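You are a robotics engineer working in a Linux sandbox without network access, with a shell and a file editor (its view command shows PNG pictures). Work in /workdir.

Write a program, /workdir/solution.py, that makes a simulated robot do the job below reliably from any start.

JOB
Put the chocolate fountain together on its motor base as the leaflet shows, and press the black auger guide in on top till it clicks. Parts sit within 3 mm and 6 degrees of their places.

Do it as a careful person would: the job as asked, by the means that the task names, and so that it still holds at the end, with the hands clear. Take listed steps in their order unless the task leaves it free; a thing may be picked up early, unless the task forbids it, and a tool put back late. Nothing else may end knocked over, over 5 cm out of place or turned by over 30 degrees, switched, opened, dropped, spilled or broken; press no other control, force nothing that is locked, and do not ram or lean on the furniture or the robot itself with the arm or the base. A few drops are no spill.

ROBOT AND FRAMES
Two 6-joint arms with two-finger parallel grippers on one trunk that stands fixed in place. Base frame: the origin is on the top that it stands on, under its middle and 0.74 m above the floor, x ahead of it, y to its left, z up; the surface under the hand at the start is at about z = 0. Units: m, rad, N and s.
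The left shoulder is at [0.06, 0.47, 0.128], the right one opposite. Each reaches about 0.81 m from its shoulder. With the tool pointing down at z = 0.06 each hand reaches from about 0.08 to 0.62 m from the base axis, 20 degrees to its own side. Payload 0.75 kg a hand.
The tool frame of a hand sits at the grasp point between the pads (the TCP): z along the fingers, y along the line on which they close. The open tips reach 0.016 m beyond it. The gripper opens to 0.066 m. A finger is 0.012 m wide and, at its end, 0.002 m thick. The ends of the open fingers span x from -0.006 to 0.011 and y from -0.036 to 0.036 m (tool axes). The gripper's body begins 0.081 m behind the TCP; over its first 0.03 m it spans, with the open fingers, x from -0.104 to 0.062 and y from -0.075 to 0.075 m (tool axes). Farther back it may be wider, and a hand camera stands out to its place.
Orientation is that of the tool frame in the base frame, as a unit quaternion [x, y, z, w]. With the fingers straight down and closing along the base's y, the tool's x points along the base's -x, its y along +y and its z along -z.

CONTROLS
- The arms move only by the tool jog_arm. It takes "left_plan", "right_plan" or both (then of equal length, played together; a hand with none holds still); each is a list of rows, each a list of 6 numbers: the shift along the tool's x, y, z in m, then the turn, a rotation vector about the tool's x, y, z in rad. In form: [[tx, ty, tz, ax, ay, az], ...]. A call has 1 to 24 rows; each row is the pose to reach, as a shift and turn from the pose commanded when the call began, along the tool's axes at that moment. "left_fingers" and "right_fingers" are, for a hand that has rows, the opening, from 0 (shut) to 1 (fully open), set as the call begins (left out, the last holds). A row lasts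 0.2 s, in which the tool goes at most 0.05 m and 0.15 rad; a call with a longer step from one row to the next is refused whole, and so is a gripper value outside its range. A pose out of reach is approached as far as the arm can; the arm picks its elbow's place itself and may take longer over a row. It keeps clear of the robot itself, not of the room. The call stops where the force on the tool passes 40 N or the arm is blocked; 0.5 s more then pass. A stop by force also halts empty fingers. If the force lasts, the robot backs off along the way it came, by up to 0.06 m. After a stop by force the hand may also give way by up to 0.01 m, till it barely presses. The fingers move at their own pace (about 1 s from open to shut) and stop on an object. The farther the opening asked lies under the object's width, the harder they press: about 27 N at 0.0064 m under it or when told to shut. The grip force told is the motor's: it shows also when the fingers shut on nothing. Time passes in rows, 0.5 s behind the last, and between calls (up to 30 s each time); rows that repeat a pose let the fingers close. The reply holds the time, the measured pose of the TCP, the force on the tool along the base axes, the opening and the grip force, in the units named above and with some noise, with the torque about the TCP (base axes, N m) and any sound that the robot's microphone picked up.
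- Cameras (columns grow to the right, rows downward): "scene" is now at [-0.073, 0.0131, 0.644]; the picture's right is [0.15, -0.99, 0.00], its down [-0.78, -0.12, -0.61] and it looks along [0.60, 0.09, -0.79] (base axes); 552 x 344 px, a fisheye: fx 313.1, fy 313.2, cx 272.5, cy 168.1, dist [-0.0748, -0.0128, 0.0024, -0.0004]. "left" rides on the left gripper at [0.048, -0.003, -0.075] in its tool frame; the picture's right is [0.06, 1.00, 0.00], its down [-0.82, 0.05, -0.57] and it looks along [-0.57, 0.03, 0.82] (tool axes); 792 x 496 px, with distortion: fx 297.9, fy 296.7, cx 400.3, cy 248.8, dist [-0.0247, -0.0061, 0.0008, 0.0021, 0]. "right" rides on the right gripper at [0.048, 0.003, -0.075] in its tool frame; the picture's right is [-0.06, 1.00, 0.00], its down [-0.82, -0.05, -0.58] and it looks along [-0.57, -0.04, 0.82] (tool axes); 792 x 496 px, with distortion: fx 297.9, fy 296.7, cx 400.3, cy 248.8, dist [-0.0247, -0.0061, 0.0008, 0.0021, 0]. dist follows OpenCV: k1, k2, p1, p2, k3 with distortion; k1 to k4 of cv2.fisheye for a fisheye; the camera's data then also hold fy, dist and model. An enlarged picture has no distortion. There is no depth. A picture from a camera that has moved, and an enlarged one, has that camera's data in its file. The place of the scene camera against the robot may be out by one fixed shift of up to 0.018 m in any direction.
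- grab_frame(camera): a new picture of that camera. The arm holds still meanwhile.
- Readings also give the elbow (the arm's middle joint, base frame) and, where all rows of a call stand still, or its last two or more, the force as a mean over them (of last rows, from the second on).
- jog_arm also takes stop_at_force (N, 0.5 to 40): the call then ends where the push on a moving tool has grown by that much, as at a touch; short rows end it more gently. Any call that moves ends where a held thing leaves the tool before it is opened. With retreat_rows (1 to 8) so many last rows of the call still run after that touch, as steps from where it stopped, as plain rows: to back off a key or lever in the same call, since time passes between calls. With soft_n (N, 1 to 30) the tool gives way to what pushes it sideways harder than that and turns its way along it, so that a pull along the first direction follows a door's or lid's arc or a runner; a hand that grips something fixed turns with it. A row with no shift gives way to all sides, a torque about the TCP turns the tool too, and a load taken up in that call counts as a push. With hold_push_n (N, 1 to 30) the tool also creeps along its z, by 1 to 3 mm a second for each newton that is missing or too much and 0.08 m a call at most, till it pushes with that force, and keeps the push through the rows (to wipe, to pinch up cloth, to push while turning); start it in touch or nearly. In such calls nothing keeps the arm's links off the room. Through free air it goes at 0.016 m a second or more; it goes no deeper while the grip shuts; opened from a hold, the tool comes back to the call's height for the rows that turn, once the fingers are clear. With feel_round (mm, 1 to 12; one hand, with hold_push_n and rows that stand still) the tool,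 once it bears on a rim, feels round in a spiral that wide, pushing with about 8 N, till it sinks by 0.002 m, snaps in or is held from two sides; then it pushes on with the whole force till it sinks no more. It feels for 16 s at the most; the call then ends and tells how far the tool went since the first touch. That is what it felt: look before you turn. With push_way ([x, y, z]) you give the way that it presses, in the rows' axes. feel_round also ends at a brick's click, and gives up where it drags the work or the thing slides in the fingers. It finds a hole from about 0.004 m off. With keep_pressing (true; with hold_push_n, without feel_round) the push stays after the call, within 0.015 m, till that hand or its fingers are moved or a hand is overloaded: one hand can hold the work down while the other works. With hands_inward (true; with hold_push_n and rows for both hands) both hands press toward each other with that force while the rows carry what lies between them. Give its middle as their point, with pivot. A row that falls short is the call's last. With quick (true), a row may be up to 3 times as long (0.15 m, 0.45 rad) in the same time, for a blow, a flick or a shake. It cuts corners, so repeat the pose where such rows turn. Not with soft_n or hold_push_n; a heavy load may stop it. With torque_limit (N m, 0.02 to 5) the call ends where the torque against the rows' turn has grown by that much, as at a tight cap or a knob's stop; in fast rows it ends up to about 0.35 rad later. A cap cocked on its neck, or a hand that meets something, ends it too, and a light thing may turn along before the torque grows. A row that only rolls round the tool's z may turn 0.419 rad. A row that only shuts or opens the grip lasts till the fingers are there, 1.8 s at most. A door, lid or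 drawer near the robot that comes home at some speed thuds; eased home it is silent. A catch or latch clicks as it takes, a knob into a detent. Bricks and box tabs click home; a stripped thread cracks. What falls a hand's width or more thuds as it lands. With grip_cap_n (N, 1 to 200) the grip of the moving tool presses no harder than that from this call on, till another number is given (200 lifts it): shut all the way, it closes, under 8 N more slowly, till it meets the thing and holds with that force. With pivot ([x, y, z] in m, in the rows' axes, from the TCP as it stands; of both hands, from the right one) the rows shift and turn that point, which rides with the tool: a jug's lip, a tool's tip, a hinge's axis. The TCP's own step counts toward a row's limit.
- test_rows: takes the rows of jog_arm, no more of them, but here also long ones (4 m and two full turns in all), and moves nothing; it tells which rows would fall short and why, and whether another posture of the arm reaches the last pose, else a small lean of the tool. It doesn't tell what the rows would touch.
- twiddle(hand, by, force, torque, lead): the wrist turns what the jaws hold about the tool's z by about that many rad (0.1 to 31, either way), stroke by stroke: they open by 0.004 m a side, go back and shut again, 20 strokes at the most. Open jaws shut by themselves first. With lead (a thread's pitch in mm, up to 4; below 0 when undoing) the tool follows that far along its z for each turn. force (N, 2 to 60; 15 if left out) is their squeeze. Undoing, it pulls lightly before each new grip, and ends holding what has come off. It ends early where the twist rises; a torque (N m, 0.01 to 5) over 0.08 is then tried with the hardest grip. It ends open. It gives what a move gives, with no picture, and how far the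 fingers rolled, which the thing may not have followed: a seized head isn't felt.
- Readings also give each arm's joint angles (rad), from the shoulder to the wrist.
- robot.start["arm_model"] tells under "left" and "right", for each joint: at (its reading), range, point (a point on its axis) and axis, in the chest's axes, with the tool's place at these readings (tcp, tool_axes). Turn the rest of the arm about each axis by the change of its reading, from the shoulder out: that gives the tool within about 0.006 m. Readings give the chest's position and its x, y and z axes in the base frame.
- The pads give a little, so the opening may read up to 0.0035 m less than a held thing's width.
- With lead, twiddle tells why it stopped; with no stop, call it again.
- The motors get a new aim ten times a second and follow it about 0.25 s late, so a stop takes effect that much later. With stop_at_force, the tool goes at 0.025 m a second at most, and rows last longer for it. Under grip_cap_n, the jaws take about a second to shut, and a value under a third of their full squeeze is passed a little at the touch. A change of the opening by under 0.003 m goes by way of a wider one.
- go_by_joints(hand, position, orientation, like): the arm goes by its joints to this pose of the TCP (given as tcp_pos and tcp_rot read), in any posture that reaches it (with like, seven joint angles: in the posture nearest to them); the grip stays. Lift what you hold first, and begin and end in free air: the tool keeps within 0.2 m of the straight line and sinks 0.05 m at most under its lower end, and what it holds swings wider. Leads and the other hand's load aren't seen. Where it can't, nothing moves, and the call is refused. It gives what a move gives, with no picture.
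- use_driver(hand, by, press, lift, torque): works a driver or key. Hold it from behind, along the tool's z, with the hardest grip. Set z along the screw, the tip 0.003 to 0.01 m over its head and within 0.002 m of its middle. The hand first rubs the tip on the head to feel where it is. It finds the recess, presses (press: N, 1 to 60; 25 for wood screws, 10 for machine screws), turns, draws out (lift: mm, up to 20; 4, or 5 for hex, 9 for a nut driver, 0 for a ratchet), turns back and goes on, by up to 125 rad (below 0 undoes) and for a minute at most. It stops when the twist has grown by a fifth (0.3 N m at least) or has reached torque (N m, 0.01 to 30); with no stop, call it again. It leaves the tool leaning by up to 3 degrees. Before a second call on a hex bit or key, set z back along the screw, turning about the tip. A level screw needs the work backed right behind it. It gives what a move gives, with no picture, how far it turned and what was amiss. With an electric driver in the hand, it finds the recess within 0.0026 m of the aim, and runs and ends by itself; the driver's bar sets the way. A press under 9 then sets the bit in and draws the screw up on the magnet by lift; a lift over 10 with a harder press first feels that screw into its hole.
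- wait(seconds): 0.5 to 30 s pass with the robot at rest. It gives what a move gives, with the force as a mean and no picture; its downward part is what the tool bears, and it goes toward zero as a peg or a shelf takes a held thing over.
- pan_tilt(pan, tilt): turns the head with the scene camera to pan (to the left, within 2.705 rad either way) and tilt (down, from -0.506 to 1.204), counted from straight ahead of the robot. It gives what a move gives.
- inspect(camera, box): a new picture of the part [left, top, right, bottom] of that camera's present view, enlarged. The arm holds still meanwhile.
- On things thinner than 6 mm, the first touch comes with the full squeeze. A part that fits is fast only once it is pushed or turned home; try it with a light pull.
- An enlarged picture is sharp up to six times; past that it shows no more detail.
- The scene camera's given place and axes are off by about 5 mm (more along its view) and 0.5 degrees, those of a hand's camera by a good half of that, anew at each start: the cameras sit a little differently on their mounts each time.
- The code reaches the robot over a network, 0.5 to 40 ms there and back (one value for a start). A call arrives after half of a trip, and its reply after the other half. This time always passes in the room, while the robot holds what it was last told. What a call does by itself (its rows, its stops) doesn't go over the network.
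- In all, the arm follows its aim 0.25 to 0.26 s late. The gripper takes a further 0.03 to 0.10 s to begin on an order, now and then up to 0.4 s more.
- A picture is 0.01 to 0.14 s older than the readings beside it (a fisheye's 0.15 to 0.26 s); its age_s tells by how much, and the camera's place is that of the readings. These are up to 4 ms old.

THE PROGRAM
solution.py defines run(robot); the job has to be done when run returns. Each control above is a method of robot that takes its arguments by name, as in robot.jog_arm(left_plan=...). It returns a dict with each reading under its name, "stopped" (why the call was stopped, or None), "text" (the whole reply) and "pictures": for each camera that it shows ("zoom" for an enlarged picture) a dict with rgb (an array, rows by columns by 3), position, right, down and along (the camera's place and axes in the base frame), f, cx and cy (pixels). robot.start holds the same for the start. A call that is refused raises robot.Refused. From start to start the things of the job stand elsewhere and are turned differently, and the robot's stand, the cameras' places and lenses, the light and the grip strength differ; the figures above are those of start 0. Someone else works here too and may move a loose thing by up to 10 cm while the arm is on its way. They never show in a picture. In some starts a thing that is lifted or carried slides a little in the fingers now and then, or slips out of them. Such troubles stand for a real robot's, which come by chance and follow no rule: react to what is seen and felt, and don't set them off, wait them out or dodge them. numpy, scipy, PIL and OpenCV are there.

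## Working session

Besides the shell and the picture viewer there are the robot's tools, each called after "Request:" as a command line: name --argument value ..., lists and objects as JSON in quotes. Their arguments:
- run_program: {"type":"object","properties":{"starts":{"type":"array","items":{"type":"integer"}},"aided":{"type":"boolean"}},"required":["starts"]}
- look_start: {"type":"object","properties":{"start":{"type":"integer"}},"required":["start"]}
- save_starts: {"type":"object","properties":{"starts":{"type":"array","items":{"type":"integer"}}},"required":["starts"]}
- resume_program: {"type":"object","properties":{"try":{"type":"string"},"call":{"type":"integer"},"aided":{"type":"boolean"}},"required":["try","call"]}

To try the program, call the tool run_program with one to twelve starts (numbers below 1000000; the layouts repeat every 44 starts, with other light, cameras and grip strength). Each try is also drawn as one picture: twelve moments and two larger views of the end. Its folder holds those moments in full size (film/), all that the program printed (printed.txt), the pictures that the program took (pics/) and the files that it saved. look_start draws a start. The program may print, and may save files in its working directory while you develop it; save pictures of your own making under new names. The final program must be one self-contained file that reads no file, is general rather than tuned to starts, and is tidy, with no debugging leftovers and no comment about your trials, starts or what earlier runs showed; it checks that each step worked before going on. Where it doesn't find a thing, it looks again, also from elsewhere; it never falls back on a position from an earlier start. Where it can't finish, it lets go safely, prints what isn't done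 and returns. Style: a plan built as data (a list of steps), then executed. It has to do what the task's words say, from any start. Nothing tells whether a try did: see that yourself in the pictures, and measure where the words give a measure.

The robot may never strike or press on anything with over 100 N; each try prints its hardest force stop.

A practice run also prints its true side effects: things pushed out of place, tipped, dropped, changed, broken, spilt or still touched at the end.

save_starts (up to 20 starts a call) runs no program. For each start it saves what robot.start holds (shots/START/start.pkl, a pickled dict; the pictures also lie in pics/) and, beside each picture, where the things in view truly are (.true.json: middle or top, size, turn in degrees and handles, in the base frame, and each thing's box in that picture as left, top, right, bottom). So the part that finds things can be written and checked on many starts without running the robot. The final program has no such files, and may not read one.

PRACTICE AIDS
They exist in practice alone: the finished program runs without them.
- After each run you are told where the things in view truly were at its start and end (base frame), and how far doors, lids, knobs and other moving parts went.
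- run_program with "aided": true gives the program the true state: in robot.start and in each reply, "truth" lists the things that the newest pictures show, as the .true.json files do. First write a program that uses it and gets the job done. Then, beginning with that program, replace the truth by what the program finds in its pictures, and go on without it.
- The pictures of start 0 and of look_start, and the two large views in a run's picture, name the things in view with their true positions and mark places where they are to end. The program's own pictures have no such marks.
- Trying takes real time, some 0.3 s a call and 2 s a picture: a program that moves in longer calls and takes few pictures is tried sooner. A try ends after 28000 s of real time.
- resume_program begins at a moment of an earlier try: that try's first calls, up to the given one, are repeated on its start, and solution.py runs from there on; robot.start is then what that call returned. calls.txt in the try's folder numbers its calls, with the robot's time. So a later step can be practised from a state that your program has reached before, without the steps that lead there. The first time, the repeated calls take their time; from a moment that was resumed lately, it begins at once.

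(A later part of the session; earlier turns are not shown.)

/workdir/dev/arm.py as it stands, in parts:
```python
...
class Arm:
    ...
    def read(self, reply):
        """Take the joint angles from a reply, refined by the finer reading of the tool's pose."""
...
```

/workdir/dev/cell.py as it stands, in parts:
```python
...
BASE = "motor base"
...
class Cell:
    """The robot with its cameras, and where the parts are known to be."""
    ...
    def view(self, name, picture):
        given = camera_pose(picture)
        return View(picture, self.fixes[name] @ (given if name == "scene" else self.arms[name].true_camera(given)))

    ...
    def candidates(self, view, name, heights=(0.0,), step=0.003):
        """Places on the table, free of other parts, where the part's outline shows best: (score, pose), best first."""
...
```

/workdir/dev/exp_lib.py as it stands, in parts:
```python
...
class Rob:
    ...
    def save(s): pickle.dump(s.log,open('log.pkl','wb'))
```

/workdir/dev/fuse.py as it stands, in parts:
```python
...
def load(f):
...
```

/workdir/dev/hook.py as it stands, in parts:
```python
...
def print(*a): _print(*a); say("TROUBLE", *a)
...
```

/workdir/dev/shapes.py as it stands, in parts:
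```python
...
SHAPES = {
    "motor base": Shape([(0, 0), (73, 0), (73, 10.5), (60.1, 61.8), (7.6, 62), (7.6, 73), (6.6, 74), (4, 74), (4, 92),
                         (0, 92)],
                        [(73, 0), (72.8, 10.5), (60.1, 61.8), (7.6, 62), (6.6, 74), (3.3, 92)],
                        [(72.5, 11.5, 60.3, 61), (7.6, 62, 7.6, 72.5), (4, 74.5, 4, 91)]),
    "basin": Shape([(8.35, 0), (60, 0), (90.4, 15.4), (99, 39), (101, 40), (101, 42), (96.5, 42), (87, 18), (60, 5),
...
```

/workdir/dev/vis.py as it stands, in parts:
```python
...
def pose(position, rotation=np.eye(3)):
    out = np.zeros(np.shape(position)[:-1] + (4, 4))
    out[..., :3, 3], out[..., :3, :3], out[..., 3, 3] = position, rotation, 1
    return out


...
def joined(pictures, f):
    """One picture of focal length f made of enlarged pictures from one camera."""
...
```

```bash
cd /workdir/dev; cat vis.py
```

```text
# ---------------------------------------------------------------- geometry

UP = np.array([0.0, 0.0, 1.0])


def unit(v):
    return v / np.maximum(np.linalg.norm(v, axis=-1, keepdims=True), 1e-12)


def turn(rotvec):
    return Rotation.from_rotvec(rotvec).as_matrix()


def turn_between(a, b):
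    """Rotation vector of the shortest turn from direction a to direction b."""
    cross = np.cross(a, b)
    return unit(cross) * np.arctan2(np.linalg.norm(cross), a @ b)


def about(axis, angle):
    """Rotation matrices about the x, y or z axis (0, 1, 2), one for each angle."""
    R = np.zeros(np.shape(angle) + (3, 3))
    i, j = (axis + 1) % 3, (axis + 2) % 3
    R[..., axis, axis] = 1
    R[..., i, i] = R[..., j, j] = np.cos(angle)
    R[..., j, i], R[..., i, j] = np.sin(angle), -np.sin(angle)
    return R


def rotation_vector(R):
    return Rotation.from_matrix(R).as_rotvec()


def wrapped(angle):
    return (angle + np.pi) % (2 * np.pi) - np.pi


def pose(position, rotation=np.eye(3)):
    out = np.zeros(np.shape(position)[:-1] + (4, 4))
    out[..., :3, 3], out[..., :3, :3], out[..., 3, 3] = position, rotation, 1
    return out


def inverse(T):
    return pose(-T[:3, :3].T @ T[:3, 3], T[:3, :3].T)


def apply(T, points):
    return np.asarray(points) @ T[:3, :3].T + T[:3, 3]


def grid(x, y, z, step):
    """Shifts that fill a box of these half sizes."""
    ticks = [np.arange(-(half // step), half // step + 0.5) * step for half in (x, y, z)]
    return np.stack(np.meshgrid(*ticks), -1).reshape(-1, 3)


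def nudged(T, step):
    """T shifted by step[:3] and turned about its origin by step[3:], in the outer frame's axes."""
    return pose(T[:3, 3] + step[:3], turn(step[3:]) @ T[:3, :3])


def difference(T, goal):
    """The step that nudges T onto the goal."""
    return np.r_[goal[:3, 3] - T[:3, 3], rotation_vector(goal[:3, :3] @ T[:3, :3].T)]


def circle(count):
    """So many level unit vectors, all round."""
    return about(2, np.arange(count) * 2 * np.pi / count)[:, :, 0]


def raised(T, height):
    return pose(T[:3, 3] + UP * height, T[:3, :3])


def way_to(T, goal):
    """The step that brings T's origin and z axis onto those of the goal."""
    return np.r_[goal[:3, 3] - T[:3, 3], turn_between(T[:3, 2], goal[:3, 2])]


# ---------------------------------------------------------------- shapes


class Shape:
    """A body of revolution, given in mm: its section, its sharp circles and its outlined walls."""

    spins = (0.0,)

    def __init__(self, section, circles, walls=()):
        self.section = np.array(section, float) / 1000
        self.circles = np.array(circles, float).reshape(-1, 2) / 1000
        self.walls = np.array(walls, float).reshape(-1, 4) / 1000
        self.radius, self.height = self.section.max(axis=0)
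        self.hull = [(r, z) for r, z in self.section if (self.section >= (r, z)).all(axis=1).sum() == 1]

    def edges(self, eye, spacing):
        """Points and tangents of the lines that may show from eye, in the shape's frame."""
        points, tangents = [], []
        for r, z in self.circles:
            a = np.linspace(0, 2 * np.pi, int(np.clip(2 * np.pi * r / spacing, 16, 160)), endpoint=False)
            points.append(np.c_[r * np.cos(a), r * np.sin(a), np.full_like(a, z)])
            tangents.append(np.c_[-np.sin(a), np.cos(a), 0 * a])
        bearing, away = np.arctan2(eye[1], eye[0]), max(np.hypot(eye[0], eye[1]), 1e-6)
        for r0, z0, r1, z1 in self.walls:
            cosine = (r0 + (r1 - r0) * (eye[2] - z0) / (z1 - z0)) / away
            if abs(cosine) < 1:
                count = int(np.clip(abs(z1 - z0) / spacing, 2, 40))
                t = (np.arange(count)[:, None] + 0.5) / count
                for a in bearing + np.arccos(cosine) * np.array([-1, 1]):
                    low, high = (np.array([r * np.cos(a), r * np.sin(a), z]) for r, z in ((r0, z0), (r1, z1)))
                    points.append(low + t * (high - low))
                    tangents.append(np.tile(unit(high - low), (count, 1)))
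        return np.vstack(points), np.vstack(tangents)

    def hides(self, points, eye):
        """Which of the points, in the shape's frame, lie behind its surface as seen from eye."""
        ray = unit(eye - points)
        x, y, z = (points + 0.0012 * ray).T[:, :, None]
        dx, dy, dz = ray.T[:, :, None]
        (r0, z0), (r1, z1) = self.section[:-1].T, self.section[1:].T
        z1 = np.where(abs(z1 - z0) < 1e-6, z0 + 1e-6, z1)
        slope = (r1 - r0) / (z1 - z0)
        r, dr = r0 + slope * (z - z0), slope * dz
        a, b, c = dx * dx + dy * dy - dr * dr, x * dx + y * dy - r * dr, x * x + y * y - r * r
        disc = b * b - a * c
        hidden = np.zeros(len(points), bool)
        for sign in (-1, 1):
            t = (-b + sign * np.sqrt(np.maximum(disc, 0))) / np.where(abs(a) < 1e-12, 1e-12, a)
            share = (z + t * dz - z0) / (z1 - z0)
            hidden |= ((disc > 0) & (t > 0) & (share >= 0) & (share <= 1)).any(axis=1)
        return hidden


class Screw(Shape):
    """A shaft with a right-handed flight, given in mm by its radius, ends, pitch and thickness."""

    spins = tuple(np.arange(16) * np.pi / 8)

    def __init__(self, section, circles, walls, flight):
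        super().__init__(section, circles, walls)
        self.radius, self.low, self.high, self.pitch, self.thickness = np.array(flight) / 1000
        self.hull = [(self.radius, self.high), (0.005, self.height)]

    def edges(self, eye, spacing):
        rise = self.pitch / (2 * np.pi)
        a = np.arange(0, (self.high - self.low) / rise, np.clip(spacing / self.radius, 0.08, 0.4))
        rim = np.c_[self.radius * np.cos(a), self.radius * np.sin(a), self.low + rise * a]
        along = unit(np.c_[-rim[:, 1], rim[:, 0], np.full_like(a, rise)])
        points, tangents = super().edges(eye, spacing)
        half = UP * self.thickness / 2
        return np.vstack([points, rim + half, rim - half]), np.vstack([tangents, along, along])

    def hides(self, points, eye):
        ray = unit(eye - points)
        level = np.maximum((ray[:, :2] ** 2).sum(1), 1e-6)
        middle = -(points[:, :2] * ray[:, :2]).sum(1) / level
        half = np.sqrt(np.maximum(middle ** 2 + (self.radius ** 2 - (points[:, :2] ** 2).sum(1)) / level, 0))
        t = np.linspace(np.maximum(middle - half, 0), np.maximum(middle + half, 0), 12, axis=1)
        x, y, z = np.moveaxis(points[:, None] + t[..., None] * ray[:, None], 2, 0)
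        sheet = np.floor((z - self.low) / self.pitch - np.unwrap(np.arctan2(y, x)) / (2 * np.pi))
        crossed = (np.diff(sheet) != 0) & (z[:, 1:] > self.low) & (z[:, :-1] < self.high)
        return crossed.any(axis=1) | super().hides(points, eye)


class Stack:
    """Several shapes, each at its pose in one frame, taken as one body."""

    def __init__(self, members):
        self.members = members
        self.height = max(T[2, 3] + shape.height for shape, T in members)
        self.radius = max(shape.radius for shape, _ in members)

    def edges(self, eye, spacing):
        found = [(T, *shape.edges(apply(inverse(T), eye), spacing)) for shape, T in self.members]
        return np.vstack([apply(T, p) for T, p, _ in found]), np.vstack([t @ T[:3, :3].T for T, _, t in found])

    def hides(self, points, eye):
        return hidden_by(self.members, points, eye)


class Fingertips:
    """The outline of the open fingers' ends as the hand's own camera sees it, in the tool frame."""

    height = 0.0
    lines = np.array([[(-1.3, 33, 15), (-10, 35, -14)], [(-2.2, 33, 15.1), (8.3, 33, 15.1)],
                      [(8.2, 35, 15), (15.7, 43, -14)]]) / 1000

    def edges(self, eye, spacing):
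        lines = np.vstack([self.lines, self.lines * (1, -1, 1)])
        ways = lines[:, 1:] - lines[:, :1]
        points = lines[:, :1] + np.linspace(0.12, 0.88, 12)[:, None] * ways
        return points.reshape(-1, 3), np.repeat(unit(ways[:, 0]), 12, axis=0)

    def hides(self, points, eye):
        return np.zeros(len(points), bool)


class Balls:
    """A body made of balls (x, y, z, radius) that may stand in a camera's way."""

    def __init__(self, balls):
        self.balls = balls

    def hides(self, points, eye):
        centres, radii = self.balls[..., None, :, :3] - eye, self.balls[..., None, :, 3]
        depth = (unit(points - eye)[:, None] * centres).sum(-1)
        distance = np.linalg.norm(centres, axis=-1)
        in_front = (depth > 0) & (depth < np.linalg.norm(points - eye, axis=1)[:, None])
        return (in_front & (distance ** 2 - depth ** 2 < radii ** 2) & (distance > 2 * radii)).any(axis=-1)


def hidden_by(bodies, points, eye):
    """Which points are hidden from eye by any of the (shape, pose) pairs."""
    hidden = np.zeros(len(points), bool)
    for shape, T in bodies:
        back = inverse(T)
        hidden[~hidden] = shape.hides(apply(back, points[~hidden]), apply(back, eye))
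    return hidden


# ---------------------------------------------------------------- pictures


def camera_pose(picture):
    axes = Rotation.from_matrix(np.array([picture[k] for k in ("right", "down", "along")]).T)
    return pose(picture["position"], axes.as_matrix())


def joined(pictures, f):
    """One picture of focal length f made of enlarged pictures from one camera."""
    corners = [(np.array([(0, 0), p["rgb"].shape[1::-1]]) - (p["cx"], p["cy"])) * f / p["f"] for p in pictures]
    low, high = np.vstack(corners).min(0), np.vstack(corners).max(0)
    size = tuple(int(n) for n in high - low)
    total, weight = np.zeros(size[::-1] + (3,), np.float32), np.full(size[::-1], 1e-6, np.float32)
    for picture, (corner, _) in zip(pictures, corners):
        rgb, scale = picture["rgb"].astype(np.float32), f / picture["f"]
        warp = np.c_[np.eye(2) * scale, corner - low]
        fade = np.outer(np.hanning(rgb.shape[0]), np.hanning(rgb.shape[1])).astype(np.float32) + 1e-3
        share = cv2.warpAffine(fade, warp, size)
        total += cv2.warpAffine(cv2.GaussianBlur(rgb, (0, 0), 0.4 / scale), warp, size) * share[..., None]
        weight += share
    return dict(pictures[0], rgb=total / weight[..., None], f=f, cx=-low[0], cy=-low[1])


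class View:
    """An enlarged picture with its camera's pose and its edges."""

    def __init__(self, picture, camera):
        self.rgb = rgb = picture["rgb"]
        self.f, self.cx, self.cy = picture["f"], picture["cx"], picture["cy"]
        self.camera = camera
        self.anchor, self.doubt = camera[:3, 3], np.zeros((6, 6))
        self.height, self.width = rgb.shape[:2]
        tone = cv2.GaussianBlur(np.log(rgb.astype(np.float32) + 30), (0, 0), 0.8)
        gx, gy = (cv2.Sobel(tone, cv2.CV_32F, *order, scale=0.125) for order in ((1, 0), (0, 1)))
        self.tensor = np.dstack([(gx * gx).mean(2), (gy * gy).mean(2), (gx * gy).mean(2)])
        self.noise = max(2.5 * float(np.sqrt(np.median(self.tensor[rgb.any(axis=2), :2].sum(1)))), 0.006)
        self.fields = {}

    def project(self, points):
        local = (points - self.camera[:3, 3]) @ self.camera[:3, :3]
        return local[..., :2] / np.maximum(local[..., 2:], 1e-3) * self.f + (self.cx, self.cy)

    def inside(self, pixels, margin=3):
        return ((pixels >= margin) & (pixels <= (self.width - 1 - margin, self.height - 1 - margin))).all(-1)

    def pixel_size(self, point):
        return max((point - self.camera[:3, 3]) @ self.camera[:3, 2], 0.02) / self.f

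    def strength(self, gradient):
        return gradient ** 2 / (gradient ** 2 + self.noise ** 2)

    def field(self, blur):
        """The thinned edges as doubled-angle vectors, spread over blur pixels."""
        blur = round(float(blur) * 2) / 2
        if 0 not in self.fields:
            xx, yy, xy = np.moveaxis(self.tensor, 2, 0)
            size = np.sqrt(np.hypot(xx - yy, 2 * xy))
            angle = np.arctan2(2 * xy, xx - yy)
            u, v = np.meshgrid(np.arange(self.width, dtype=np.float32), np.arange(self.height, dtype=np.float32))
            du, dv = np.cos(angle / 2), np.sin(angle / 2)
            ridge = ((size >= cv2.remap(size, u + du, v + dv, cv2.INTER_LINEAR))
                     & (size > cv2.remap(size, u - du, v - dv, cv2.INTER_LINEAR)))
            self.fields[0] = np.dstack([np.cos(angle), np.sin(angle)]) * (ridge * self.strength(size))[..., None]
        if blur not in self.fields:
            spread = cv2.GaussianBlur(self.fields[0], (0, 0), blur) * np.float32(2.5 * blur)
            self.fields[blur] = spread / np.maximum(1, np.linalg.norm(spread, axis=2, keepdims=True))
        return self.fields[blur]

    def crossings(self, pixels, normals, reach):
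        """Along each normal: the offsets of edges that run the same way, and their strengths."""
        steps = np.arange(-np.ceil(reach) - 1, np.ceil(reach) + 1.1, 0.5)
        at = (pixels[:, None] + steps[:, None] * normals[:, None]).astype(np.float32)
        xx, yy, xy = np.moveaxis(cv2.remap(self.tensor, at[..., 0], at[..., 1], cv2.INTER_CUBIC), 2, 0)
        nx, ny = normals.T[:, :, None]
        square = np.maximum(xx * nx * nx + yy * ny * ny + 2 * xy * nx * ny, 0)
        size, agree = np.sqrt(square), np.clip(square / np.maximum(xx + yy, 1e-12), 0, 1)
        before, here, after = size[:, :-2], size[:, 1:-1], size[:, 2:]
        shift = 0.25 * (after - before) / np.maximum(2 * here - before - after, 1e-9)
        peak = (here > before) & (here >= after)
        return steps[1:-1] + shift * peak, peak * self.strength(here) * agree[:, 1:-1] ** 6


def outline(view, shape, T, others=(), spacing=5):
    """World points and picture normals of the shape's edges that show in the view."""
    eye = view.camera[:3, 3]
    own_eye = apply(inverse(T), eye)
    points, tangents = shape.edges(own_eye, spacing * view.pixel_size(apply(T, UP * shape.height / 2)))
    keep = ~shape.hides(points, own_eye)
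    points, tangents = apply(T, points[keep]), tangents[keep] @ T[:3, :3].T
    keep = view.inside(view.project(points)) & ~hidden_by(others, points, eye)
    points, tangents = points[keep], tangents[keep]
    along = unit(view.project(points + 1e-4 * tangents) - view.project(points))
    return points, np.c_[-along[:, 1], along[:, 0]]


def match(view, points, normals, shifts, blur):
    """Mean agreement of the picture's edges with an outline, for each shift of it."""
    field = view.field(max(1.0, blur))
    doubled = np.c_[normals[:, 0] ** 2 - normals[:, 1] ** 2, 2 * normals[:, 0] * normals[:, 1]].astype(np.float32)
    own = ((points - view.camera[:3, 3]) @ view.camera[:3, :3]).astype(np.float32)
    moves = (shifts @ view.camera[:3, :3]).astype(np.float32)
    scores = []
    for block in np.array_split(moves, len(moves) // 4000 + 1):
        x, y, z = (block[:, k, None] + own[:, k] for k in range(3))
        z = np.float32(view.f) / np.maximum(z, np.float32(0.01))
        found = cv2.remap(field, x * z + np.float32(view.cx), y * z + np.float32(view.cy), cv2.INTER_LINEAR)
        scores.append(found.reshape(len(block), -1) @ doubled.ravel())
    return np.concatenate(scores) / len(points)


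Fit = namedtuple("Fit", "pose score spread count")
SEEN, FAINT = 0.42, 0.33
FREE = (0.01, 0.01, 0.01, 0.06, 0.06, 0.2)


def refine(views, shape, T, sigma, others=(), reach=0.002, prior=None):
    """Fit the shape's pose to the edges of the views. sigma: how far it may lie from the prior pose."""
    prior = T if prior is None else prior
    stiffness = np.diag(1 / np.asarray(sigma, float) ** 2)
    normal, score, count = stiffness, 0.0, 0
    for width in (1.0, 0.45, 0.2):
        sets = []
        for view in views:
            points, normals = outline(view, shape, T, others)
            if len(points) < 6:
                continue
            pixels = view.project(points)
            arms = points - T[:3, 3]
            ways = [np.broadcast_to(e, arms.shape) for e in np.eye(3)] + [np.cross(e, arms) for e in np.eye(3)]
            slopes = np.array([((view.project(points + 1e-5 * w) - pixels) * normals).sum(1) for w in ways]).T * 1e5
            span = max(width * reach / view.pixel_size(points.mean(0)), 2.0)
            sets.append((slopes, span, *view.crossings(pixels, normals, 1.3 * span)))
        if not sets:
            return Fit(T, 0.0, np.linalg.inv(stiffness), 0)
        off, step = difference(T, prior), np.zeros(6)
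        for tight in (0.55, 0.55, 0.45, 0.45, 0.35, 0.35):
            normal, pull, score, count = stiffness.copy(), stiffness @ off, 0.0, 0
            for slopes, span, offsets, strengths in sets:
                scale = max(tight * span, 0.8)
                miss = offsets - (slopes @ step)[:, None]
                belief = strengths * np.exp(-0.5 * (miss / scale) ** 2)
                total = belief.sum(1) + 1e-9
                weight = total / (total + 0.3) / (3 * scale) ** 2
                normal += slopes.T @ (slopes * weight[:, None])
                pull += slopes.T @ (weight * (belief * offsets).sum(1) / total)
                score += (strengths * np.exp(-0.5 * (miss / 1.2) ** 2)).max(1).sum()
                count += len(slopes)
            step = np.linalg.solve(normal, pull)
        T = nudged(T, step)
    return Fit(T, score / count, np.linalg.inv(normal), count)


def peaks(views, shape, T, shifts, step, others, count):
    """The shifts of T at which the shape's outline agrees best with the views, as (score, pose)."""
    scores = np.zeros(len(shifts))
    for view in views:
        size = view.pixel_size(apply(T, UP * shape.height / 2))
        points, normals = outline(view, shape, T, others, max(7, step / size))
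        if len(points) >= 6:
            some = np.linspace(0, len(points) - 1, min(len(points), 130)).astype(int)
            scores += match(view, points[some], normals[some], shifts, 0.55 * step / size)
    found = []
    for _ in range(count):
        best = scores.argmax()
        found.append((scores[best], pose(T[:3, 3] + shifts[best], T[:3, :3])))
        scores[np.linalg.norm(shifts - shifts[best], axis=1) < 2.5 * step] = -1
    return found


def best_fit(views, shape, candidates, sigma, others, reach, count):
    """Refine the most promising (score, pose) candidates and keep the best of them."""
    starts = [T for _, T in sorted(candidates, key=lambda candidate: -candidate[0])[:count]]
    fits = [refine(views, shape, T, sigma, others, reach) for T in starts]
    best = int(np.argmax([fit.score for fit in fits]))
    return refine(views, shape, fits[best].pose, sigma, others, 0.001, starts[best])


def seek(views, shape, starts, half, sigma, others=()):
    """The best fit of the shape within a box of these half sizes around any of the starting poses."""
    step = max(max(half) / 9, 0.0007)
    shifts = grid(*half, step)
    candidates = [peak for T in starts for peak in peaks(views, shape, T, shifts, step, others, 2)]
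    return best_fit(views, shape, candidates, sigma, others, step + 0.001, 2 + len(starts) // 3)


def blend(views, shape, T, prior, sigma, others):
    """Fit the shape near T in each view alone, and weigh the fits by how sure each of them and its camera is."""
    normal = np.diag(1 / np.square(sigma))
    pull, score, count = normal @ difference(T, prior), 0.0, 0
    for view in views:
        fit = refine([view], shape, T, FREE, others, 0.004)
        if fit.score > FAINT and fit.count >= 50:
            lever = np.eye(6)
            lever[:3, 3:] = np.cross(T[:3, 3] - view.anchor, np.eye(3))
            depth = np.r_[T[:3, 3] - view.camera[:3, 3], 0, 0, 0] * 0.012
            weight = np.linalg.inv(4 * (fit.spread + lever @ view.doubt @ lever.T) + np.outer(depth, depth)
                                   + np.diag(np.repeat([0.0003, 0.003], 3) ** 2))
            normal, pull = normal + weight, pull + weight @ difference(T, fit.pose)
            score, count = max(score, fit.score), count + fit.count
    return Fit(nudged(T, np.linalg.solve(normal, pull)), score, np.linalg.inv(normal), count)
```

```bash
cd /workdir/dev; cat hook.py data.py ed.py lib.py feas.py ../sum.py
```

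```text
# ================================================================ DEBUG (not in the final program)
import pickle, os, sys, time, traceback
TRUE = {'motor base': 'fountain motor base', 'basin': 'fountain basin', 'column': 'fountain column'}
DBG = dict(truth={}, n=0, calls=0, job=None, step=None, t0=time.time())
def fm(v, k=1e3, d=1): return "[" + " ".join(f"{x*k:.{d}f}" for x in np.ravel(v)) + "]"
_log = open("dbg.txt", "w")
_print = print
def say(*a): _print(f"c{DBG['calls']}", *a, file=_log, flush=True)
def _overlay(view, shape, T, others):
    im = cv2.cvtColor(np.uint8(view.rgb), cv2.COLOR_RGB2BGR)
    for u in view.project(outline(view, shape, T, others, 7)[0]): cv2.circle(im, tuple(int(x) for x in np.round(u * 16)), 14, (0, 0, 255), -1, cv2.LINE_AA, 4)
    return im
def _seat(fit, shape):
    job, step = DBG['job'], DBG['step']
    txt = " SEAT " + fm(-way_to(fit.pose, job.goal(step, 0.0))[:5], d=1)
    a, b = (DBG['truth'].get(TRUE.get(k, k)) for k in (step.part, step.host))
    if a and b:
        mid = apply(fit.pose, UP * shape.height / 2) - apply(job.cell.poses[step.host], UP * SHAPES[step.host].height / 2)
        txt += " ERR " + fm(mid - (np.array(a['centre']) - b['centre'])) + f" tilt {a['tilt']}"
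    return txt + " A " + ' '.join(DBG.pop('anch', []))
_blend = blend
def blend(views, shape, T, prior, sigma, others):
    fit = _blend(views, shape, T, prior, sigma, others)
    say(f"#{DBG['n']} {sys._getframe(1).f_code.co_name} {DBG['step'].part} score {fit.score:.2f} n{fit.count} moved {fm(way_to(prior, fit.pose)[:5])} sd {fm(np.sqrt(np.diag(fit.spread))[:3])}" + _seat(fit, shape))
    return fit
_seek = seek
def seek(views, shape, starts, half, sigma, others=()):
    t = time.process_time(); fit = _seek(views, shape, starts, half, sigma, others); DBG['n'] += 1
    name = next((k for k, s in SHAPES.items() if s is shape), type(shape).__name__); who = sys._getframe(1).f_code.co_name
    txt = f"#{DBG['n']} {who} {name} score {fit.score:.2f} n{fit.count} moved {fm(way_to(starts[0], fit.pose)[:5])}"
    job, step = DBG['job'], DBG['step']
    if who == 'inspect': txt += _seat(fit, shape)
    if who not in ('anchor', 'sight'): say(txt)
    os.makedirs("dbg", exist_ok=True)
    for k, v in enumerate(views): cv2.imwrite(f"dbg/{DBG['n']:03d}_{k}.jpg", _overlay(v, shape, fit.pose, others))
    if KEEP:
        pickle.dump(dict(name=name, who=who, pics=[(cv2.imencode('.png', np.uint8(v.rgb))[1], v.f, v.cx, v.cy, v.camera) for v in views], starts=starts, half=half, sigma=sigma, pose=fit.pose, score=fit.score,
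                         truth=DBG['truth'], poses=job and job.cell.poses, tower=job and job.cell.tower, raw=[getattr(v, 'raw', v.camera) for v in views], others=[(next((k for k, s in SHAPES.items() if s is o), None) or o.balls, T) for o, T in others]), open(f"dbg/{DBG['n']:03d}.pkl", "wb"))
    return fit
class Counted:
    def __init__(s, robot): s.robot = robot; s.start = robot.start; s.Refused = robot.Refused
    def __getattr__(s, name):
        def call(**k):
            r = getattr(s.robot, name)(**k); DBG['calls'] += 1; DBG['last'] = r
            for t in r.get('truth') or []:
                old = DBG['truth'].get(t['name']); DBG['truth'][t['name']] = t; job = DBG['job']
                mine = job and job.held and TRUE.get(job.held[0].part, job.held[0].part) == t['name']
                if old and not mine and (np.linalg.norm(np.subtract(old['centre'], t['centre'])) > 0.004 or abs(old['tilt'] - t['tilt']) > 3): say("MOVED", t['name'], old['centre'], t['centre'], 'tilt', t['tilt'])
            if r.get('stopped'): say("STOPPED", name, r['stopped'].replace('; the commanded pose is now the measured one', ''))
            for line in r['text'].split('\n'):
                if any(w in line.lower() for w in ('sound', 'click', 'thud', 'heard', 'felt')): say("TEXT", line[:300])
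            return r
        return call
def _wrap(cls, name, after):
    old = getattr(cls, name)
    def new(self, *a, **k):
        c = DBG['calls']; r = old(self, *a, **k); after(self, r, DBG['calls'] - c, *a, **k); return r
    setattr(cls, name, new)
_wrap(Arm, 'go', lambda s, r, n, path, *a, **k: sys._getframe(2).f_code.co_name not in ('gauge',) and say(" ", s.side, sys._getframe(2).f_code.co_name, "miss", fm(way_to(s.tool, s.linkage.tool(path[-1]))[:5]), "F", fm(s.force, 1), "gap", fm(s.gap)))
_wrap(Arm, 'gauge', lambda s, r, n: say('  gauge', n, fm(s.slack), 'q', fm(s.q, 1, 2), 'lead', fm(s.lead)))
_aim_at = Arm.aim_at
def aim_at(self, q):
    b, F, t = self.tool, self.force, DBG.get('last', {}).get('time', 0); _aim_at(self, q); say('  aim_at', sys._getframe(1).f_code.co_name, 'moved', fm(way_to(b, self.tool)[:3]), 'F', fm(F, 1), fm(self.force, 1), 'dt %.1f' % (DBG['last']['time'] - t))
Arm.aim_at = aim_at
_wrap(Arm, 'press', lambda s, r, n, *a, **k: say("  press", a, k or '', "F", fm(s.force, 1), "gap", fm(s.gap), "z %.1f" % (s.tool[2, 3] * 1e3)))
_wrap(Arm, 'play', lambda s, r, n, *a: sys._getframe(2).f_code.co_name == 'press_to_click' and say('  bear F', fm(s.force, 1), 'pads', fm(apply(s.tool, PADS)), 'gap', fm(s.gap)))
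_wrap(Arm, 'set_gap', lambda s, r, n, o: say("  fingers", o, "gap", fm(s.gap)))
_wrap(Job, 'choose', lambda s, r, n, *a, **k: r and say("move", a[0].part, f"{r.cost:.2f}", r.arm.side, fm(r.start, 1, 2), fm(r.end, 1, 2), fm([r.lift, r.drop], d=0)))
_anchor = Cell.anchor
def anchor(self, view, host, half=0.0):
    b = view.raw = view.camera; r = _anchor(self, view, host, half); T = self.poses[DBG['step'].part]
    DBG.setdefault('anch', []).append(fm(way_to(T, view.camera @ inverse(b) @ T)[:3]) if r else 'no'); return r
Cell.anchor = anchor
_settle = Cell.settle
def settle(self):
    b = {h: a.tool for h, a in self.arms.items()}; _settle(self)
    d = {h: way_to(b[h], a.tool)[:3] for h, a in self.arms.items()}
    if max(abs(x).max() for x in d.values()) > 0.0008: say("  creep", *[fm(x) for x in d.values()])
Cell.settle = settle
def _dump(job, tag):
    st = dict(arms={h: {k: v for k, v in a.__dict__.items() if k not in ('robot', 'nominal', 'linkage')} | dict(shoulder=a.linkage.shoulder) for h, a in job.cell.arms.items()},
              cell={k: v for k, v in job.cell.__dict__.items() if k not in ('robot', 'arms')}, job=dict(held=job.held and (job.held[0]._asdict(), {k: v.side if k == 'arm' else v for k, v in job.held[1]._asdict().items()}, *job.held[2:])),
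              start=job.robot.start, dbg=dict(n=DBG['n'], calls=DBG['calls']), done=tag)
    pickle.dump(st, open(f"state_{DBG['calls']}.pkl", "wb")); say("=====", tag, f"state_{DBG['calls']} real {time.time()-DBG['t0']:.0f}s cpu {time.process_time():.0f}s", {h: fm(a.offsets, d=0) for h, a in job.cell.arms.items()})
_fit_part = Job.fit_part
def fit_part(self, step):
    if step.part in self.cell.tower: return True
    DBG['step'] = step; _dump(self, step.part)
    if STOP == step.part: raise SystemExit
    return _fit_part(self, step)
Job.fit_part = fit_part
_recover = Job.recover
def recover(self, step):
    _dump(self, 'recover'); return _recover(self, step)
def print(*a): _print(*a); say("TROUBLE", *a)
Job.recover = recover
_init, _prepare = Job.__init__, Job.prepare
def init(self, robot):
    robot = Counted(robot); st = None
    if RESUME: st = pickle.load(open(RESUME, 'rb')); now = robot.start; robot.start = st['start']
    _init(self, robot); DBG['job'] = self
    if st:
        self.cell.__dict__.update(st['cell']); self.__dict__.update(st['job']); DBG.update(st['dbg'])
        if self.held: s, m, *r = self.held; self.held = (Step(**s), Move(**dict(m, arm=self.cell.arms[m['arm']])), *r)
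        for h, a in self.cell.arms.items(): a.linkage.shoulder = st['arms'][h].pop('shoulder'); a.__dict__.update(st['arms'][h])
Job.__init__ = init
Job.prepare = lambda self: None if RESUME else _prepare(self)
_run = run
def run(robot):
    try: _run(robot)
    except SystemExit: pass
    except Exception: say(' / '.join(l.strip() for l in traceback.format_exc().split('\n') if l.startswith('  File') or not l.startswith(' ')).replace('File "solution.py", ', '')); print('EXC')
    say("END", f"real {time.time()-DBG['t0']:.0f}s")
exec(open('/workdir/dev/lib.py').read()); exec(open('/workdir/dev/tune.py').read())
def load(f):
    d=pickle.load(open(f,'rb'))
    d['views']=[View(dict(rgb=cv2.imdecode(p,1),f=f_,cx=cx,cy=cy),cam) for p,f_,cx,cy,cam in d['pics']]
    d['others']=[(SHAPES[o] if isinstance(o,str) else Balls(o),T) for o,T in d['others']]
    d['file']=f; return d
def samples(name,runs,who=None):
    out=[]
    for r in runs:
        for f in sorted(glob.glob(f'/workdir/runs/{r}*/dbg/*.pkl')):
            d=pickle.load(open(f,'rb'))
            if d['name']==name and (who is None or d['who'] in who): out.append(load(f))
    return out
def singles(S): return [[[v],d['pose'],d['others']] for d in S for v in d['views']]
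def sub(p,old,new,cnt=1):
    p='/workdir/dev/'+p; s=open(p).read(); assert old in s,(p,old); open(p,'w').write(s.replace(old,new) if cnt==0 else s.replace(old,new,cnt))
def cut(p,a,b,new):
    p='/workdir/dev/'+p; s=open(p).read(); i=s.index(a); j=s.index(b,i) if b else len(s); open(p,'w').write(s[:i]+new+s[j:])
import os
for f in ('head','vis','shapes','link','arm','room','cell','job','tools'):
    exec(open('/workdir/dev/%s.py'%f).read())
exec(open('/workdir/dev/lib.py').read())
import json,time,glob
class R: pass
def layout(n):
    tr={}
    for f in glob.glob('/workdir/shots/%d/pics/*.true.json'%n): tr.update({t['name']:t for t in json.load(open(f))['things']})
    tr.setdefault('auger stand',tr['auger'])
    r=R(); r.start=pickle.load(open('/workdir/shots/%d/start.pkl'%n,'rb')); job=Job(r); c=job.cell
    for name in SHAPES: c.poses[name]=pose(np.r_[tr[TRUE.get(name,name)]['centre'][:2],0.012*(name=='auger')])
    c.fence_in()
    for a in c.arms.values():
        def go(path,*x,a=a,**k): a.q=path[-1]
        a.go=go
    return job,c
if __name__=='__main__':
  for n in range(30):
    job,c=layout(n); out=[]; t=time.time()
    try:
        for a in c.arms.values(): job.stand_by(a,(0.27,0,0.05),extra=[(0.25, 0.0, 0.45, 0.16)])
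    except Trouble as e: out.append(str(e))
    for step in PLAN:
        try: job.withdraw()
        except Trouble as e: out.append('W!')
        m=job.choose(step,job.goal(step,0)); M=[m] if m else []
        if M:
            m=M[0]; T=m.arm.linkage.tool(m.start); grip=pose(PADS-T[:3,:3].T@UP*step.grip,T[:3,:3].T)
            p1=c.room(m.arm).route(m.arm.linkage,m.arm.joints,m.start); p2=c.room(m.arm,[step.part]).route(m.arm.linkage,m.start,m.end,.04,(grip,SHAPES[step.part].radius)); m.arm.q=m.end
            out.append('%s%.1f/%+.0f%s%s'%(m.arm.side[0].upper(),m.cost,np.degrees(np.arctan2(-T[2,0],-T[2,2]))*-1*-1,'' if p1 else ' a!','' if p2 else ' b!'))
        else: out.append('---')
        c.poses[step.part]=job.goal(step,0); c.tower.append(step.part)
    print('%2d'%n,' '.join('%-13s'%o for o in out),'%.1fs'%(time.time()-t))
#!/usr/bin/env python3
import sys,glob,re
pre=sys.argv[1] if len(sys.argv)>1 else sorted(glob.glob('/workdir/runs/*'))[-1].split('/')[-1][:3]
dirs=[d for d in sorted(glob.glob('/workdir/runs/*')) if d.split('/')[-1][:3]>=pre and (len(sys.argv)<3 or d.split('/')[-1][:3]<=sys.argv[2])]
for d in dirs:
    try: L=open(d+'/dbg.txt').read().split('\n')
    except OSError: continue
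    out=[]; notes=[]; cur=None
    for l in L:
        if '=====' in l:
            m=re.match(r'c(\d+) ===== (.*) state',l); cur=dict(n=m[2].split()[-1][:5] if 'tier' not in m[2] else m[2][:5],c=int(m[1]),p=0,f=0,seat='',side='',low=1); out.append(cur)
        elif cur:
            if ' move ' in l: cur['side']+='L' if ' left ' in l else 'R'
            if re.search(r'press \([47],',l): cur['p']+=1; cur['f']+='feel' in l
            m=re.search(r'(sight|check_grip|look_before_grip|inspect) .* score ([\d.]+)',l)
            if m: cur['low']=min(cur['low'],float(m[2]))
            m=re.search(r'inspect .*SEAT \[(\S+) (\S+) (\S+) (\S+) (\S+)\]',l)
            if m: v=[float(x) for x in m.groups()]; cur['seat']='%.1f/%.1f/%.0f'%((v[0]**2+v[1]**2)**.5,v[2],(v[3]**2+v[4]**2)**.5)
        if any(w in l for w in ('TROUBLE','Traceback','TEXT','END','MOVED')) or ('STOPPED' in l and 'sank and bears' not in l): notes.append(l[:260])
    print(d.split('/')[-1],' | '.join(f"{c['n']} {c['side']} p{c['p']}{'f%d'%c['f'] if c['f'] else ''} {c['low']:.2f} {c['seat']}" for c in out))
    for n in notes: print('     ',n)
```

```bash
cd /workdir; ls runs | tail -15; ls runs/024_start11 runs/024_start11/dbg runs/024_start11/pics | head -80; cat runs/024_start11/dbg.txt | head -30
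```

```text
022_start12
022_start14
022_start19
022_start25
022_start6
022_start9
023_start14
024_start10
024_start11
024_start12
024_start14
024_start19
024_start25
024_start6
024_start9
runs/024_start11:
calls.txt
dbg
dbg.txt
film
film.png
pics
printed.txt
solution.py
state_143.pkl
state_31.pkl
state_80.pkl

runs/024_start11/dbg:
001.pkl
001_0.jpg
002.pkl
002_0.jpg
003.pkl
003_0.jpg
004.pkl
004_0.jpg
005.pkl
005_0.jpg
006.pkl
006_0.jpg
007.pkl
007_0.jpg
008.pkl
008_0.jpg
009.pkl
009_0.jpg
010.pkl
010_0.jpg
011.pkl
011_0.jpg
012.pkl
012_0.jpg
013.pkl
013_0.jpg
014.pkl
014_0.jpg
015.pkl
015_0.jpg
016.pkl
016_0.jpg
017.pkl
017_0.jpg
018.pkl
018_0.jpg
019.pkl
019_0.jpg
020.pkl
020_0.jpg
021.pkl
021_0.jpg
021_1.jpg
022.pkl
022_0.jpg
023.pkl
023_0.jpg
023_1.jpg
024.pkl
024_0.jpg
025.pkl
025_0.jpg
025_1.jpg
026.pkl
026_0.jpg
026_1.jpg
027.pkl
027_0.jpg
028.pkl
028_0.jpg
029.pkl
029_0.jpg
030.pkl
030_0.jpg
031.pkl
031_0.jpg
c1   aim_at prepare moved [0.6 -0.7 -0.2] F [0.5 0.5 -0.5] [1.7 -0.8 1.3] dt 0.8
c2   left travel miss [2.0 0.0 -2.4 -4.9 8.1] F [4.9 -1.1 3.6] gap [66.0]
c3   aim_at prepare moved [-0.4 0.3 -0.1] F [-0.2 0.3 1.6] [1.6 1.2 1.1] dt 0.7
c4   right travel miss [0.6 1.1 -1.8 8.4 11.2] F [4.6 1.0 3.3] gap [66.0]
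c6 #1 calibrate_hand Fingertips score 0.85 n72 moved [-1.1 0.5 1.0 -0.6 0.2]
c7 #2 calibrate_hand Fingertips score 0.88 n72 moved [0.5 2.1 0.9 -1.1 0.2]
c15 #3 level_scene basin score 0.56 n669 moved [0.2 -0.0 -0.4 -3.6 1.9]
c16 #4 level_scene motor base score 0.72 n378 moved [-0.3 -0.9 0.6 -10.2 -10.4]
c17 #5 confirm large tier score 0.61 n356 moved [0.3 -0.4 -3.1 0.1 2.6]
c18 #6 confirm medium tier score 0.68 n351 moved [0.4 -0.1 -2.9 1.1 2.9]
c19 #7 confirm small tier score 0.88 n291 moved [-0.4 0.1 -1.2 -0.6 2.3]
c20 #8 confirm auger stand score 0.82 n138 moved [0.1 0.2 -1.9 -0.2 0.4]
c21 #9 confirm crown score 0.78 n439 moved [0.2 0.1 -1.2 0.6 1.9]
c30 #10 confirm auger guide score 0.68 n161 moved [-0.8 0.1 0.7 -0.1 0.2]
c31 #11 confirm auger score 0.71 n329 moved [-0.7 -1.2 0.1 1.8 6.4]
c31 ===== basin state_31 real 59s cpu 7s {'left': '[0 0 0 0 0 0]', 'right': '[0 0 0 0 0 0]'}
c32   right travel miss [0.9 1.2 2.3 4.5 -7.0] F [-1.5 -0.5 -1.5] gap [66.0]
c33 #12 follow_tower Stack score 0.66 n379 moved [-1.2 0.1 -0.2 1.8 -4.6]
c33 move basin 0.45 left [-0.28 -0.15 2.21 0.00 0.81 -0.00] [-0.94 0.15 1.69 0.00 1.02 0.00] [80 60]
c34   creep [-1.1 0.2 -0.7] [0.1 -0.0 -0.0]
c35 #13 train_on_tower Stack score 0.70 n270 moved [15.5 1.5 -11.0 0.7 -39.4]
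c36 #14 train_on_tower Stack score 0.66 n370 moved [-0.1 -4.2 -0.2 -20.1 -4.5]
c37   left travel miss [-1.3 -0.2 0.8 -4.0 -8.7] F [0.9 0.7 2.8] gap [66.0]
c38   aim_at gauge moved [-0.1 -0.0 -0.1] F [0.9 0.7 2.8] [0.4 0.2 2.2] dt 0.8
c40   gauge 3 [3.9 6.2 8.4 3.4 2.0 2.5] q [-0.28 -0.13 2.20 0.00 0.82 0.00] lead [0.2 -12.9 -7.7 -1.4 -4.4 -0.6]
c42 #15 look_before_grip basin score 0.69 n386 moved [16.1 2.1 5.4 -21.0 -53.1]
c43   left bring miss [-0.4 0.4 -1.3 3.1 0.6] F [-5.7 0.4 0.7] gap [66.0]
c45 #16 look_before_grip basin score 0.73 n394 moved [0.2 1.8 -0.1 4.5 -3.3]
c46   left pick miss [0.8 -0.1 1.0 1.5 2.6] F [6.2 -1.5 -1.3] gap [66.0]
c48 #17 look_before_grip basin score 0.62 n358 moved [-1.7 0.4 0.2 2.5 -1.5]
```

```bash
cd /workdir; ls runs/024_start11/pics | head -50; sed -n 1,32p runs/024_start11/calls.txt | cut -c1-140
```

```text
000_left.json
000_left.png
000_right.json
000_right.png
000_scene.json
000_scene.png
008_zoom.json
008_zoom.png
009_zoom.json
009_zoom.png
010_zoom.json
010_zoom.png
011_zoom.json
011_zoom.png
012_zoom.json
012_zoom.png
013_zoom.json
013_zoom.png
014_zoom.json
014_zoom.png
015_zoom.json
015_zoom.png
016_zoom.json
016_zoom.png
017_zoom.json
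017_zoom.png
018_zoom.json
018_zoom.png
019_zoom.json
019_zoom.png
020_zoom.json
020_zoom.png
021_zoom.json
021_zoom.png
022_zoom.json
022_zoom.png
023_zoom.json
023_zoom.png
024_zoom.json
024_zoom.png
026_zoom.json
026_zoom.png
027_zoom.json
027_zoom.png
028_zoom.json
028_zoom.png
029_zoom.json
029_zoom.png
030_zoom.json
030_zoom.png
1 0.8 s go_by_joints
2 5.7 s jog_arm
3 6.4 s go_by_joints
4 11.3 s jog_arm
5 12.7 s pan_tilt
6 12.7 s inspect
7 12.8 s inspect
8 12.9 s inspect
9 13.0 s inspect
10 13.0 s inspect
11 13.0 s inspect
12 13.0 s inspect
13 13.1 s inspect
14 13.1 s inspect
15 14.1 s inspect
16 14.5 s inspect
17 14.9 s inspect
18 15.2 s inspect
19 15.6 s inspect
20 15.8 s inspect
21 16.1 s inspect
22 16.4 s inspect
23 16.5 s inspect
24 16.5 s inspect
25 16.5 s inspect
26 17.8 s inspect
27 17.8 s inspect
28 17.8 s inspect
29 17.9 s inspect
30 19.3 s inspect
31 19.4 s inspect
32 21.4 s jog_arm
```

```bash
cd /workdir; cat > dev/t3.py <<'E'
exec(open('/workdir/dev/lib.py').read())
import json,sys
from PIL import Image
def pic(run,n):
    d=json.load(open(f'/workdir/runs/{run}/pics/{n:03d}_zoom.json')); d['rgb']=np.array(Image.open(f'/workdir/runs/{run}/pics/{n:03d}_zoom.png').convert('RGB')); return d
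if __name__=='__main__':
    run='024_start11'
    print({k:v for k,v in pic(run,11).items() if k!='rgb'})
    P=joined([pic(run,n) for n in range(11,17)],800)
    Image.fromarray(np.uint8(P['rgb'])).save('/workdir/v/a.png'); print(P['rgb'].shape)
E
python3 dev/t3.py
```

```text
{'position': [-0.0786, -0.0001, 0.6367], 'right': [-0.0016, -1.0, 0.0], 'down': [-0.8409, 0.0014, -0.5412], 'along': [0.5412, -0.0009, -0.8409], 'f': 741.7, 'cx': 690.1, 'cy': 472.2, 'age_s': 0.218}
(1061, 1431, 3)
```

View /workdir/v/a.png

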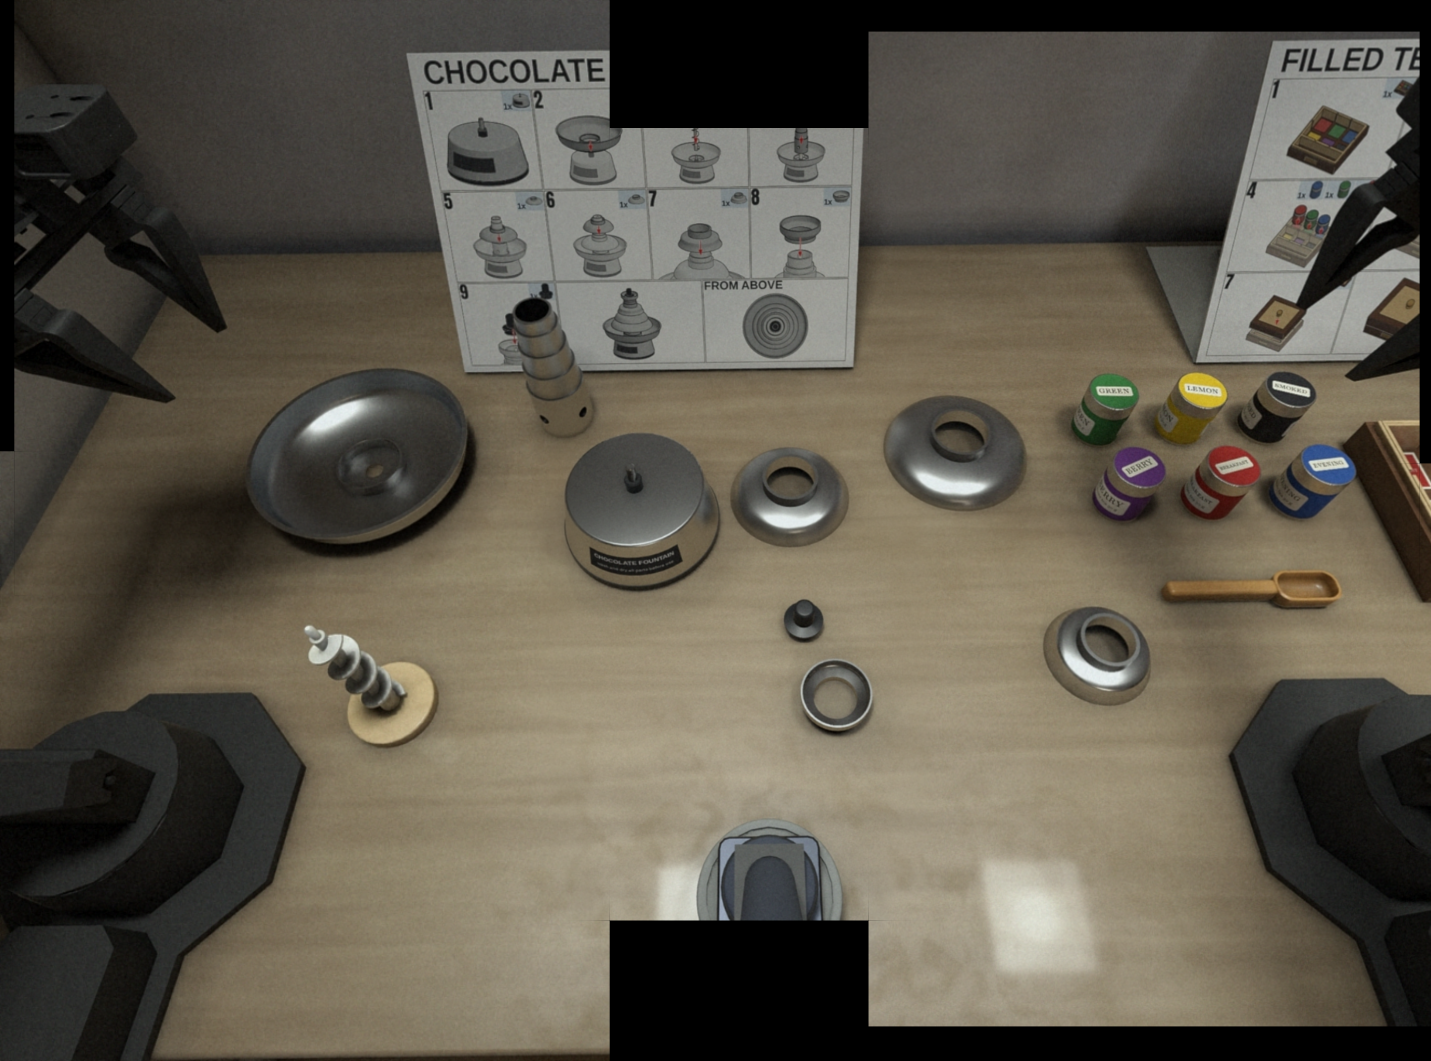

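```bash
cd /workdir; cat > dev/t4.py <<'E'
exec(open('/workdir/dev/t3.py').read().split("if __name__")[0])
import glob
def cell_of(run):
    f=sorted(glob.glob(f'/workdir/runs/{run}/state_*.pkl'),key=lambda f:int(f.split('_')[-1][:-4]))[0]
    st=pickle.load(open(f,'rb'))
    class R: start=st['start']
    c=Cell(R); c.__dict__.update(st['cell'])
    for h,a in c.arms.items(): st['arms'][h].pop('shoulder'); a.__dict__.update(st['arms'][h])
    return c
if __name__=='__main__':
  for d in sorted(glob.glob('/workdir/runs/02[04]*')):
    run=d.split('/')[-1]; c=cell_of(run)
    v=c.view('scene',joined([pic(run,n) for n in range(11,17)],800))
    true=dict(c.poses); out=[]
    if 'column' not in true: true['column']=pose([0.462,0.204,0])
    c.poses={k:true[k] for k in ('basin',BASE)}
    for name in sorted(SHAPES,key=lambda n:-SHAPES[n].radius):
        if name in c.poses or name=='auger': continue
        C=c.candidates(v,name)
        good=[s for s,T in C if np.linalg.norm(T[:2,3]-true[name][:2,3])<0.01]; bad=[s for s,T in C if np.linalg.norm(T[:2,3]-true[name][:2,3])>=0.01]
        out.append('%s %.2f/%.2f'%(name[:7],max(good,default=0),max(bad,default=0)))
        c.poses[name]=true[name]
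    print(run,' | '.join(out))
E
python3 dev/t4.py
```

```text
020_start2 large t 0.78/0.35 | medium  0.77/0.38 | small t 0.93/0.43 | auger s 0.87/0.66 | crown 0.69/0.46 | column 0.80/0.48 | auger g 0.65/0.50
020_start5 large t 0.84/0.38 | medium  0.79/0.38 | small t 0.92/0.46 | auger s 0.87/0.67 | crown 0.79/0.48 | column 0.80/0.21 | auger g 0.71/0.51
020_start7 large t 0.74/0.40 | medium  0.77/0.38 | small t 0.87/0.42 | auger s 0.91/0.66 | crown 0.78/0.47 | column 0.73/0.42 | auger g 0.67/0.46
020_start8 large t 0.79/0.37 | medium  0.78/0.39 | small t 0.93/0.40 | auger s 0.89/0.66 | crown 0.75/0.49 | column 0.65/0.36 | auger g 0.72/0.51
024_start10 large t 0.76/0.34 | medium  0.79/0.36 | small t 0.91/0.42 | auger s 0.86/0.65 | crown 0.72/0.49 | column 0.63/0.32 | auger g 0.73/0.50
024_start11 large t 0.67/0.36 | medium  0.75/0.34 | small t 0.87/0.40 | auger s 0.88/0.60 | crown 0.72/0.41 | column 0.56/0.33 | auger g 0.65/0.44
024_start12 large t 0.68/0.36 | medium  0.75/0.38 | small t 0.81/0.43 | auger s 0.90/0.65 | crown 0.77/0.48 | column 0.62/0.31 | auger g 0.71/0.49
024_start14 large t 0.73/0.36 | medium  0.79/0.37 | small t 0.92/0.42 | auger s 0.89/0.64 | crown 0.74/0.48 | column 0.76/0.42 | auger g 0.72/0.45
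024_start19 large t 0.70/0.37 | medium  0.82/0.38 | small t 0.86/0.42 | auger s 0.91/0.64 | crown 0.72/0.50 | column 0.66/0.34 | auger g 0.72/0.48
024_start25 large t 0.73/0.35 | medium  0.82/0.37 | small t 0.93/0.43 | auger s 0.89/0.64 | crown 0.59/0.47 | column 0.68/0.40 | auger g 0.70/0.49
024_start6 large t 0.76/0.35 | medium  0.77/0.39 | small t 0.90/0.45 | auger s 0.91/0.64 | crown 0.67/0.48 | column 0.73/0.39 | auger g 0.66/0.49
024_start9 large t 0.74/0.38 | medium  0.85/0.39 | small t 0.93/0.45 | auger s 0.91/0.66 | crown 0.70/0.51 | column 0.72/0.43 | auger g 0.70/0.51
```

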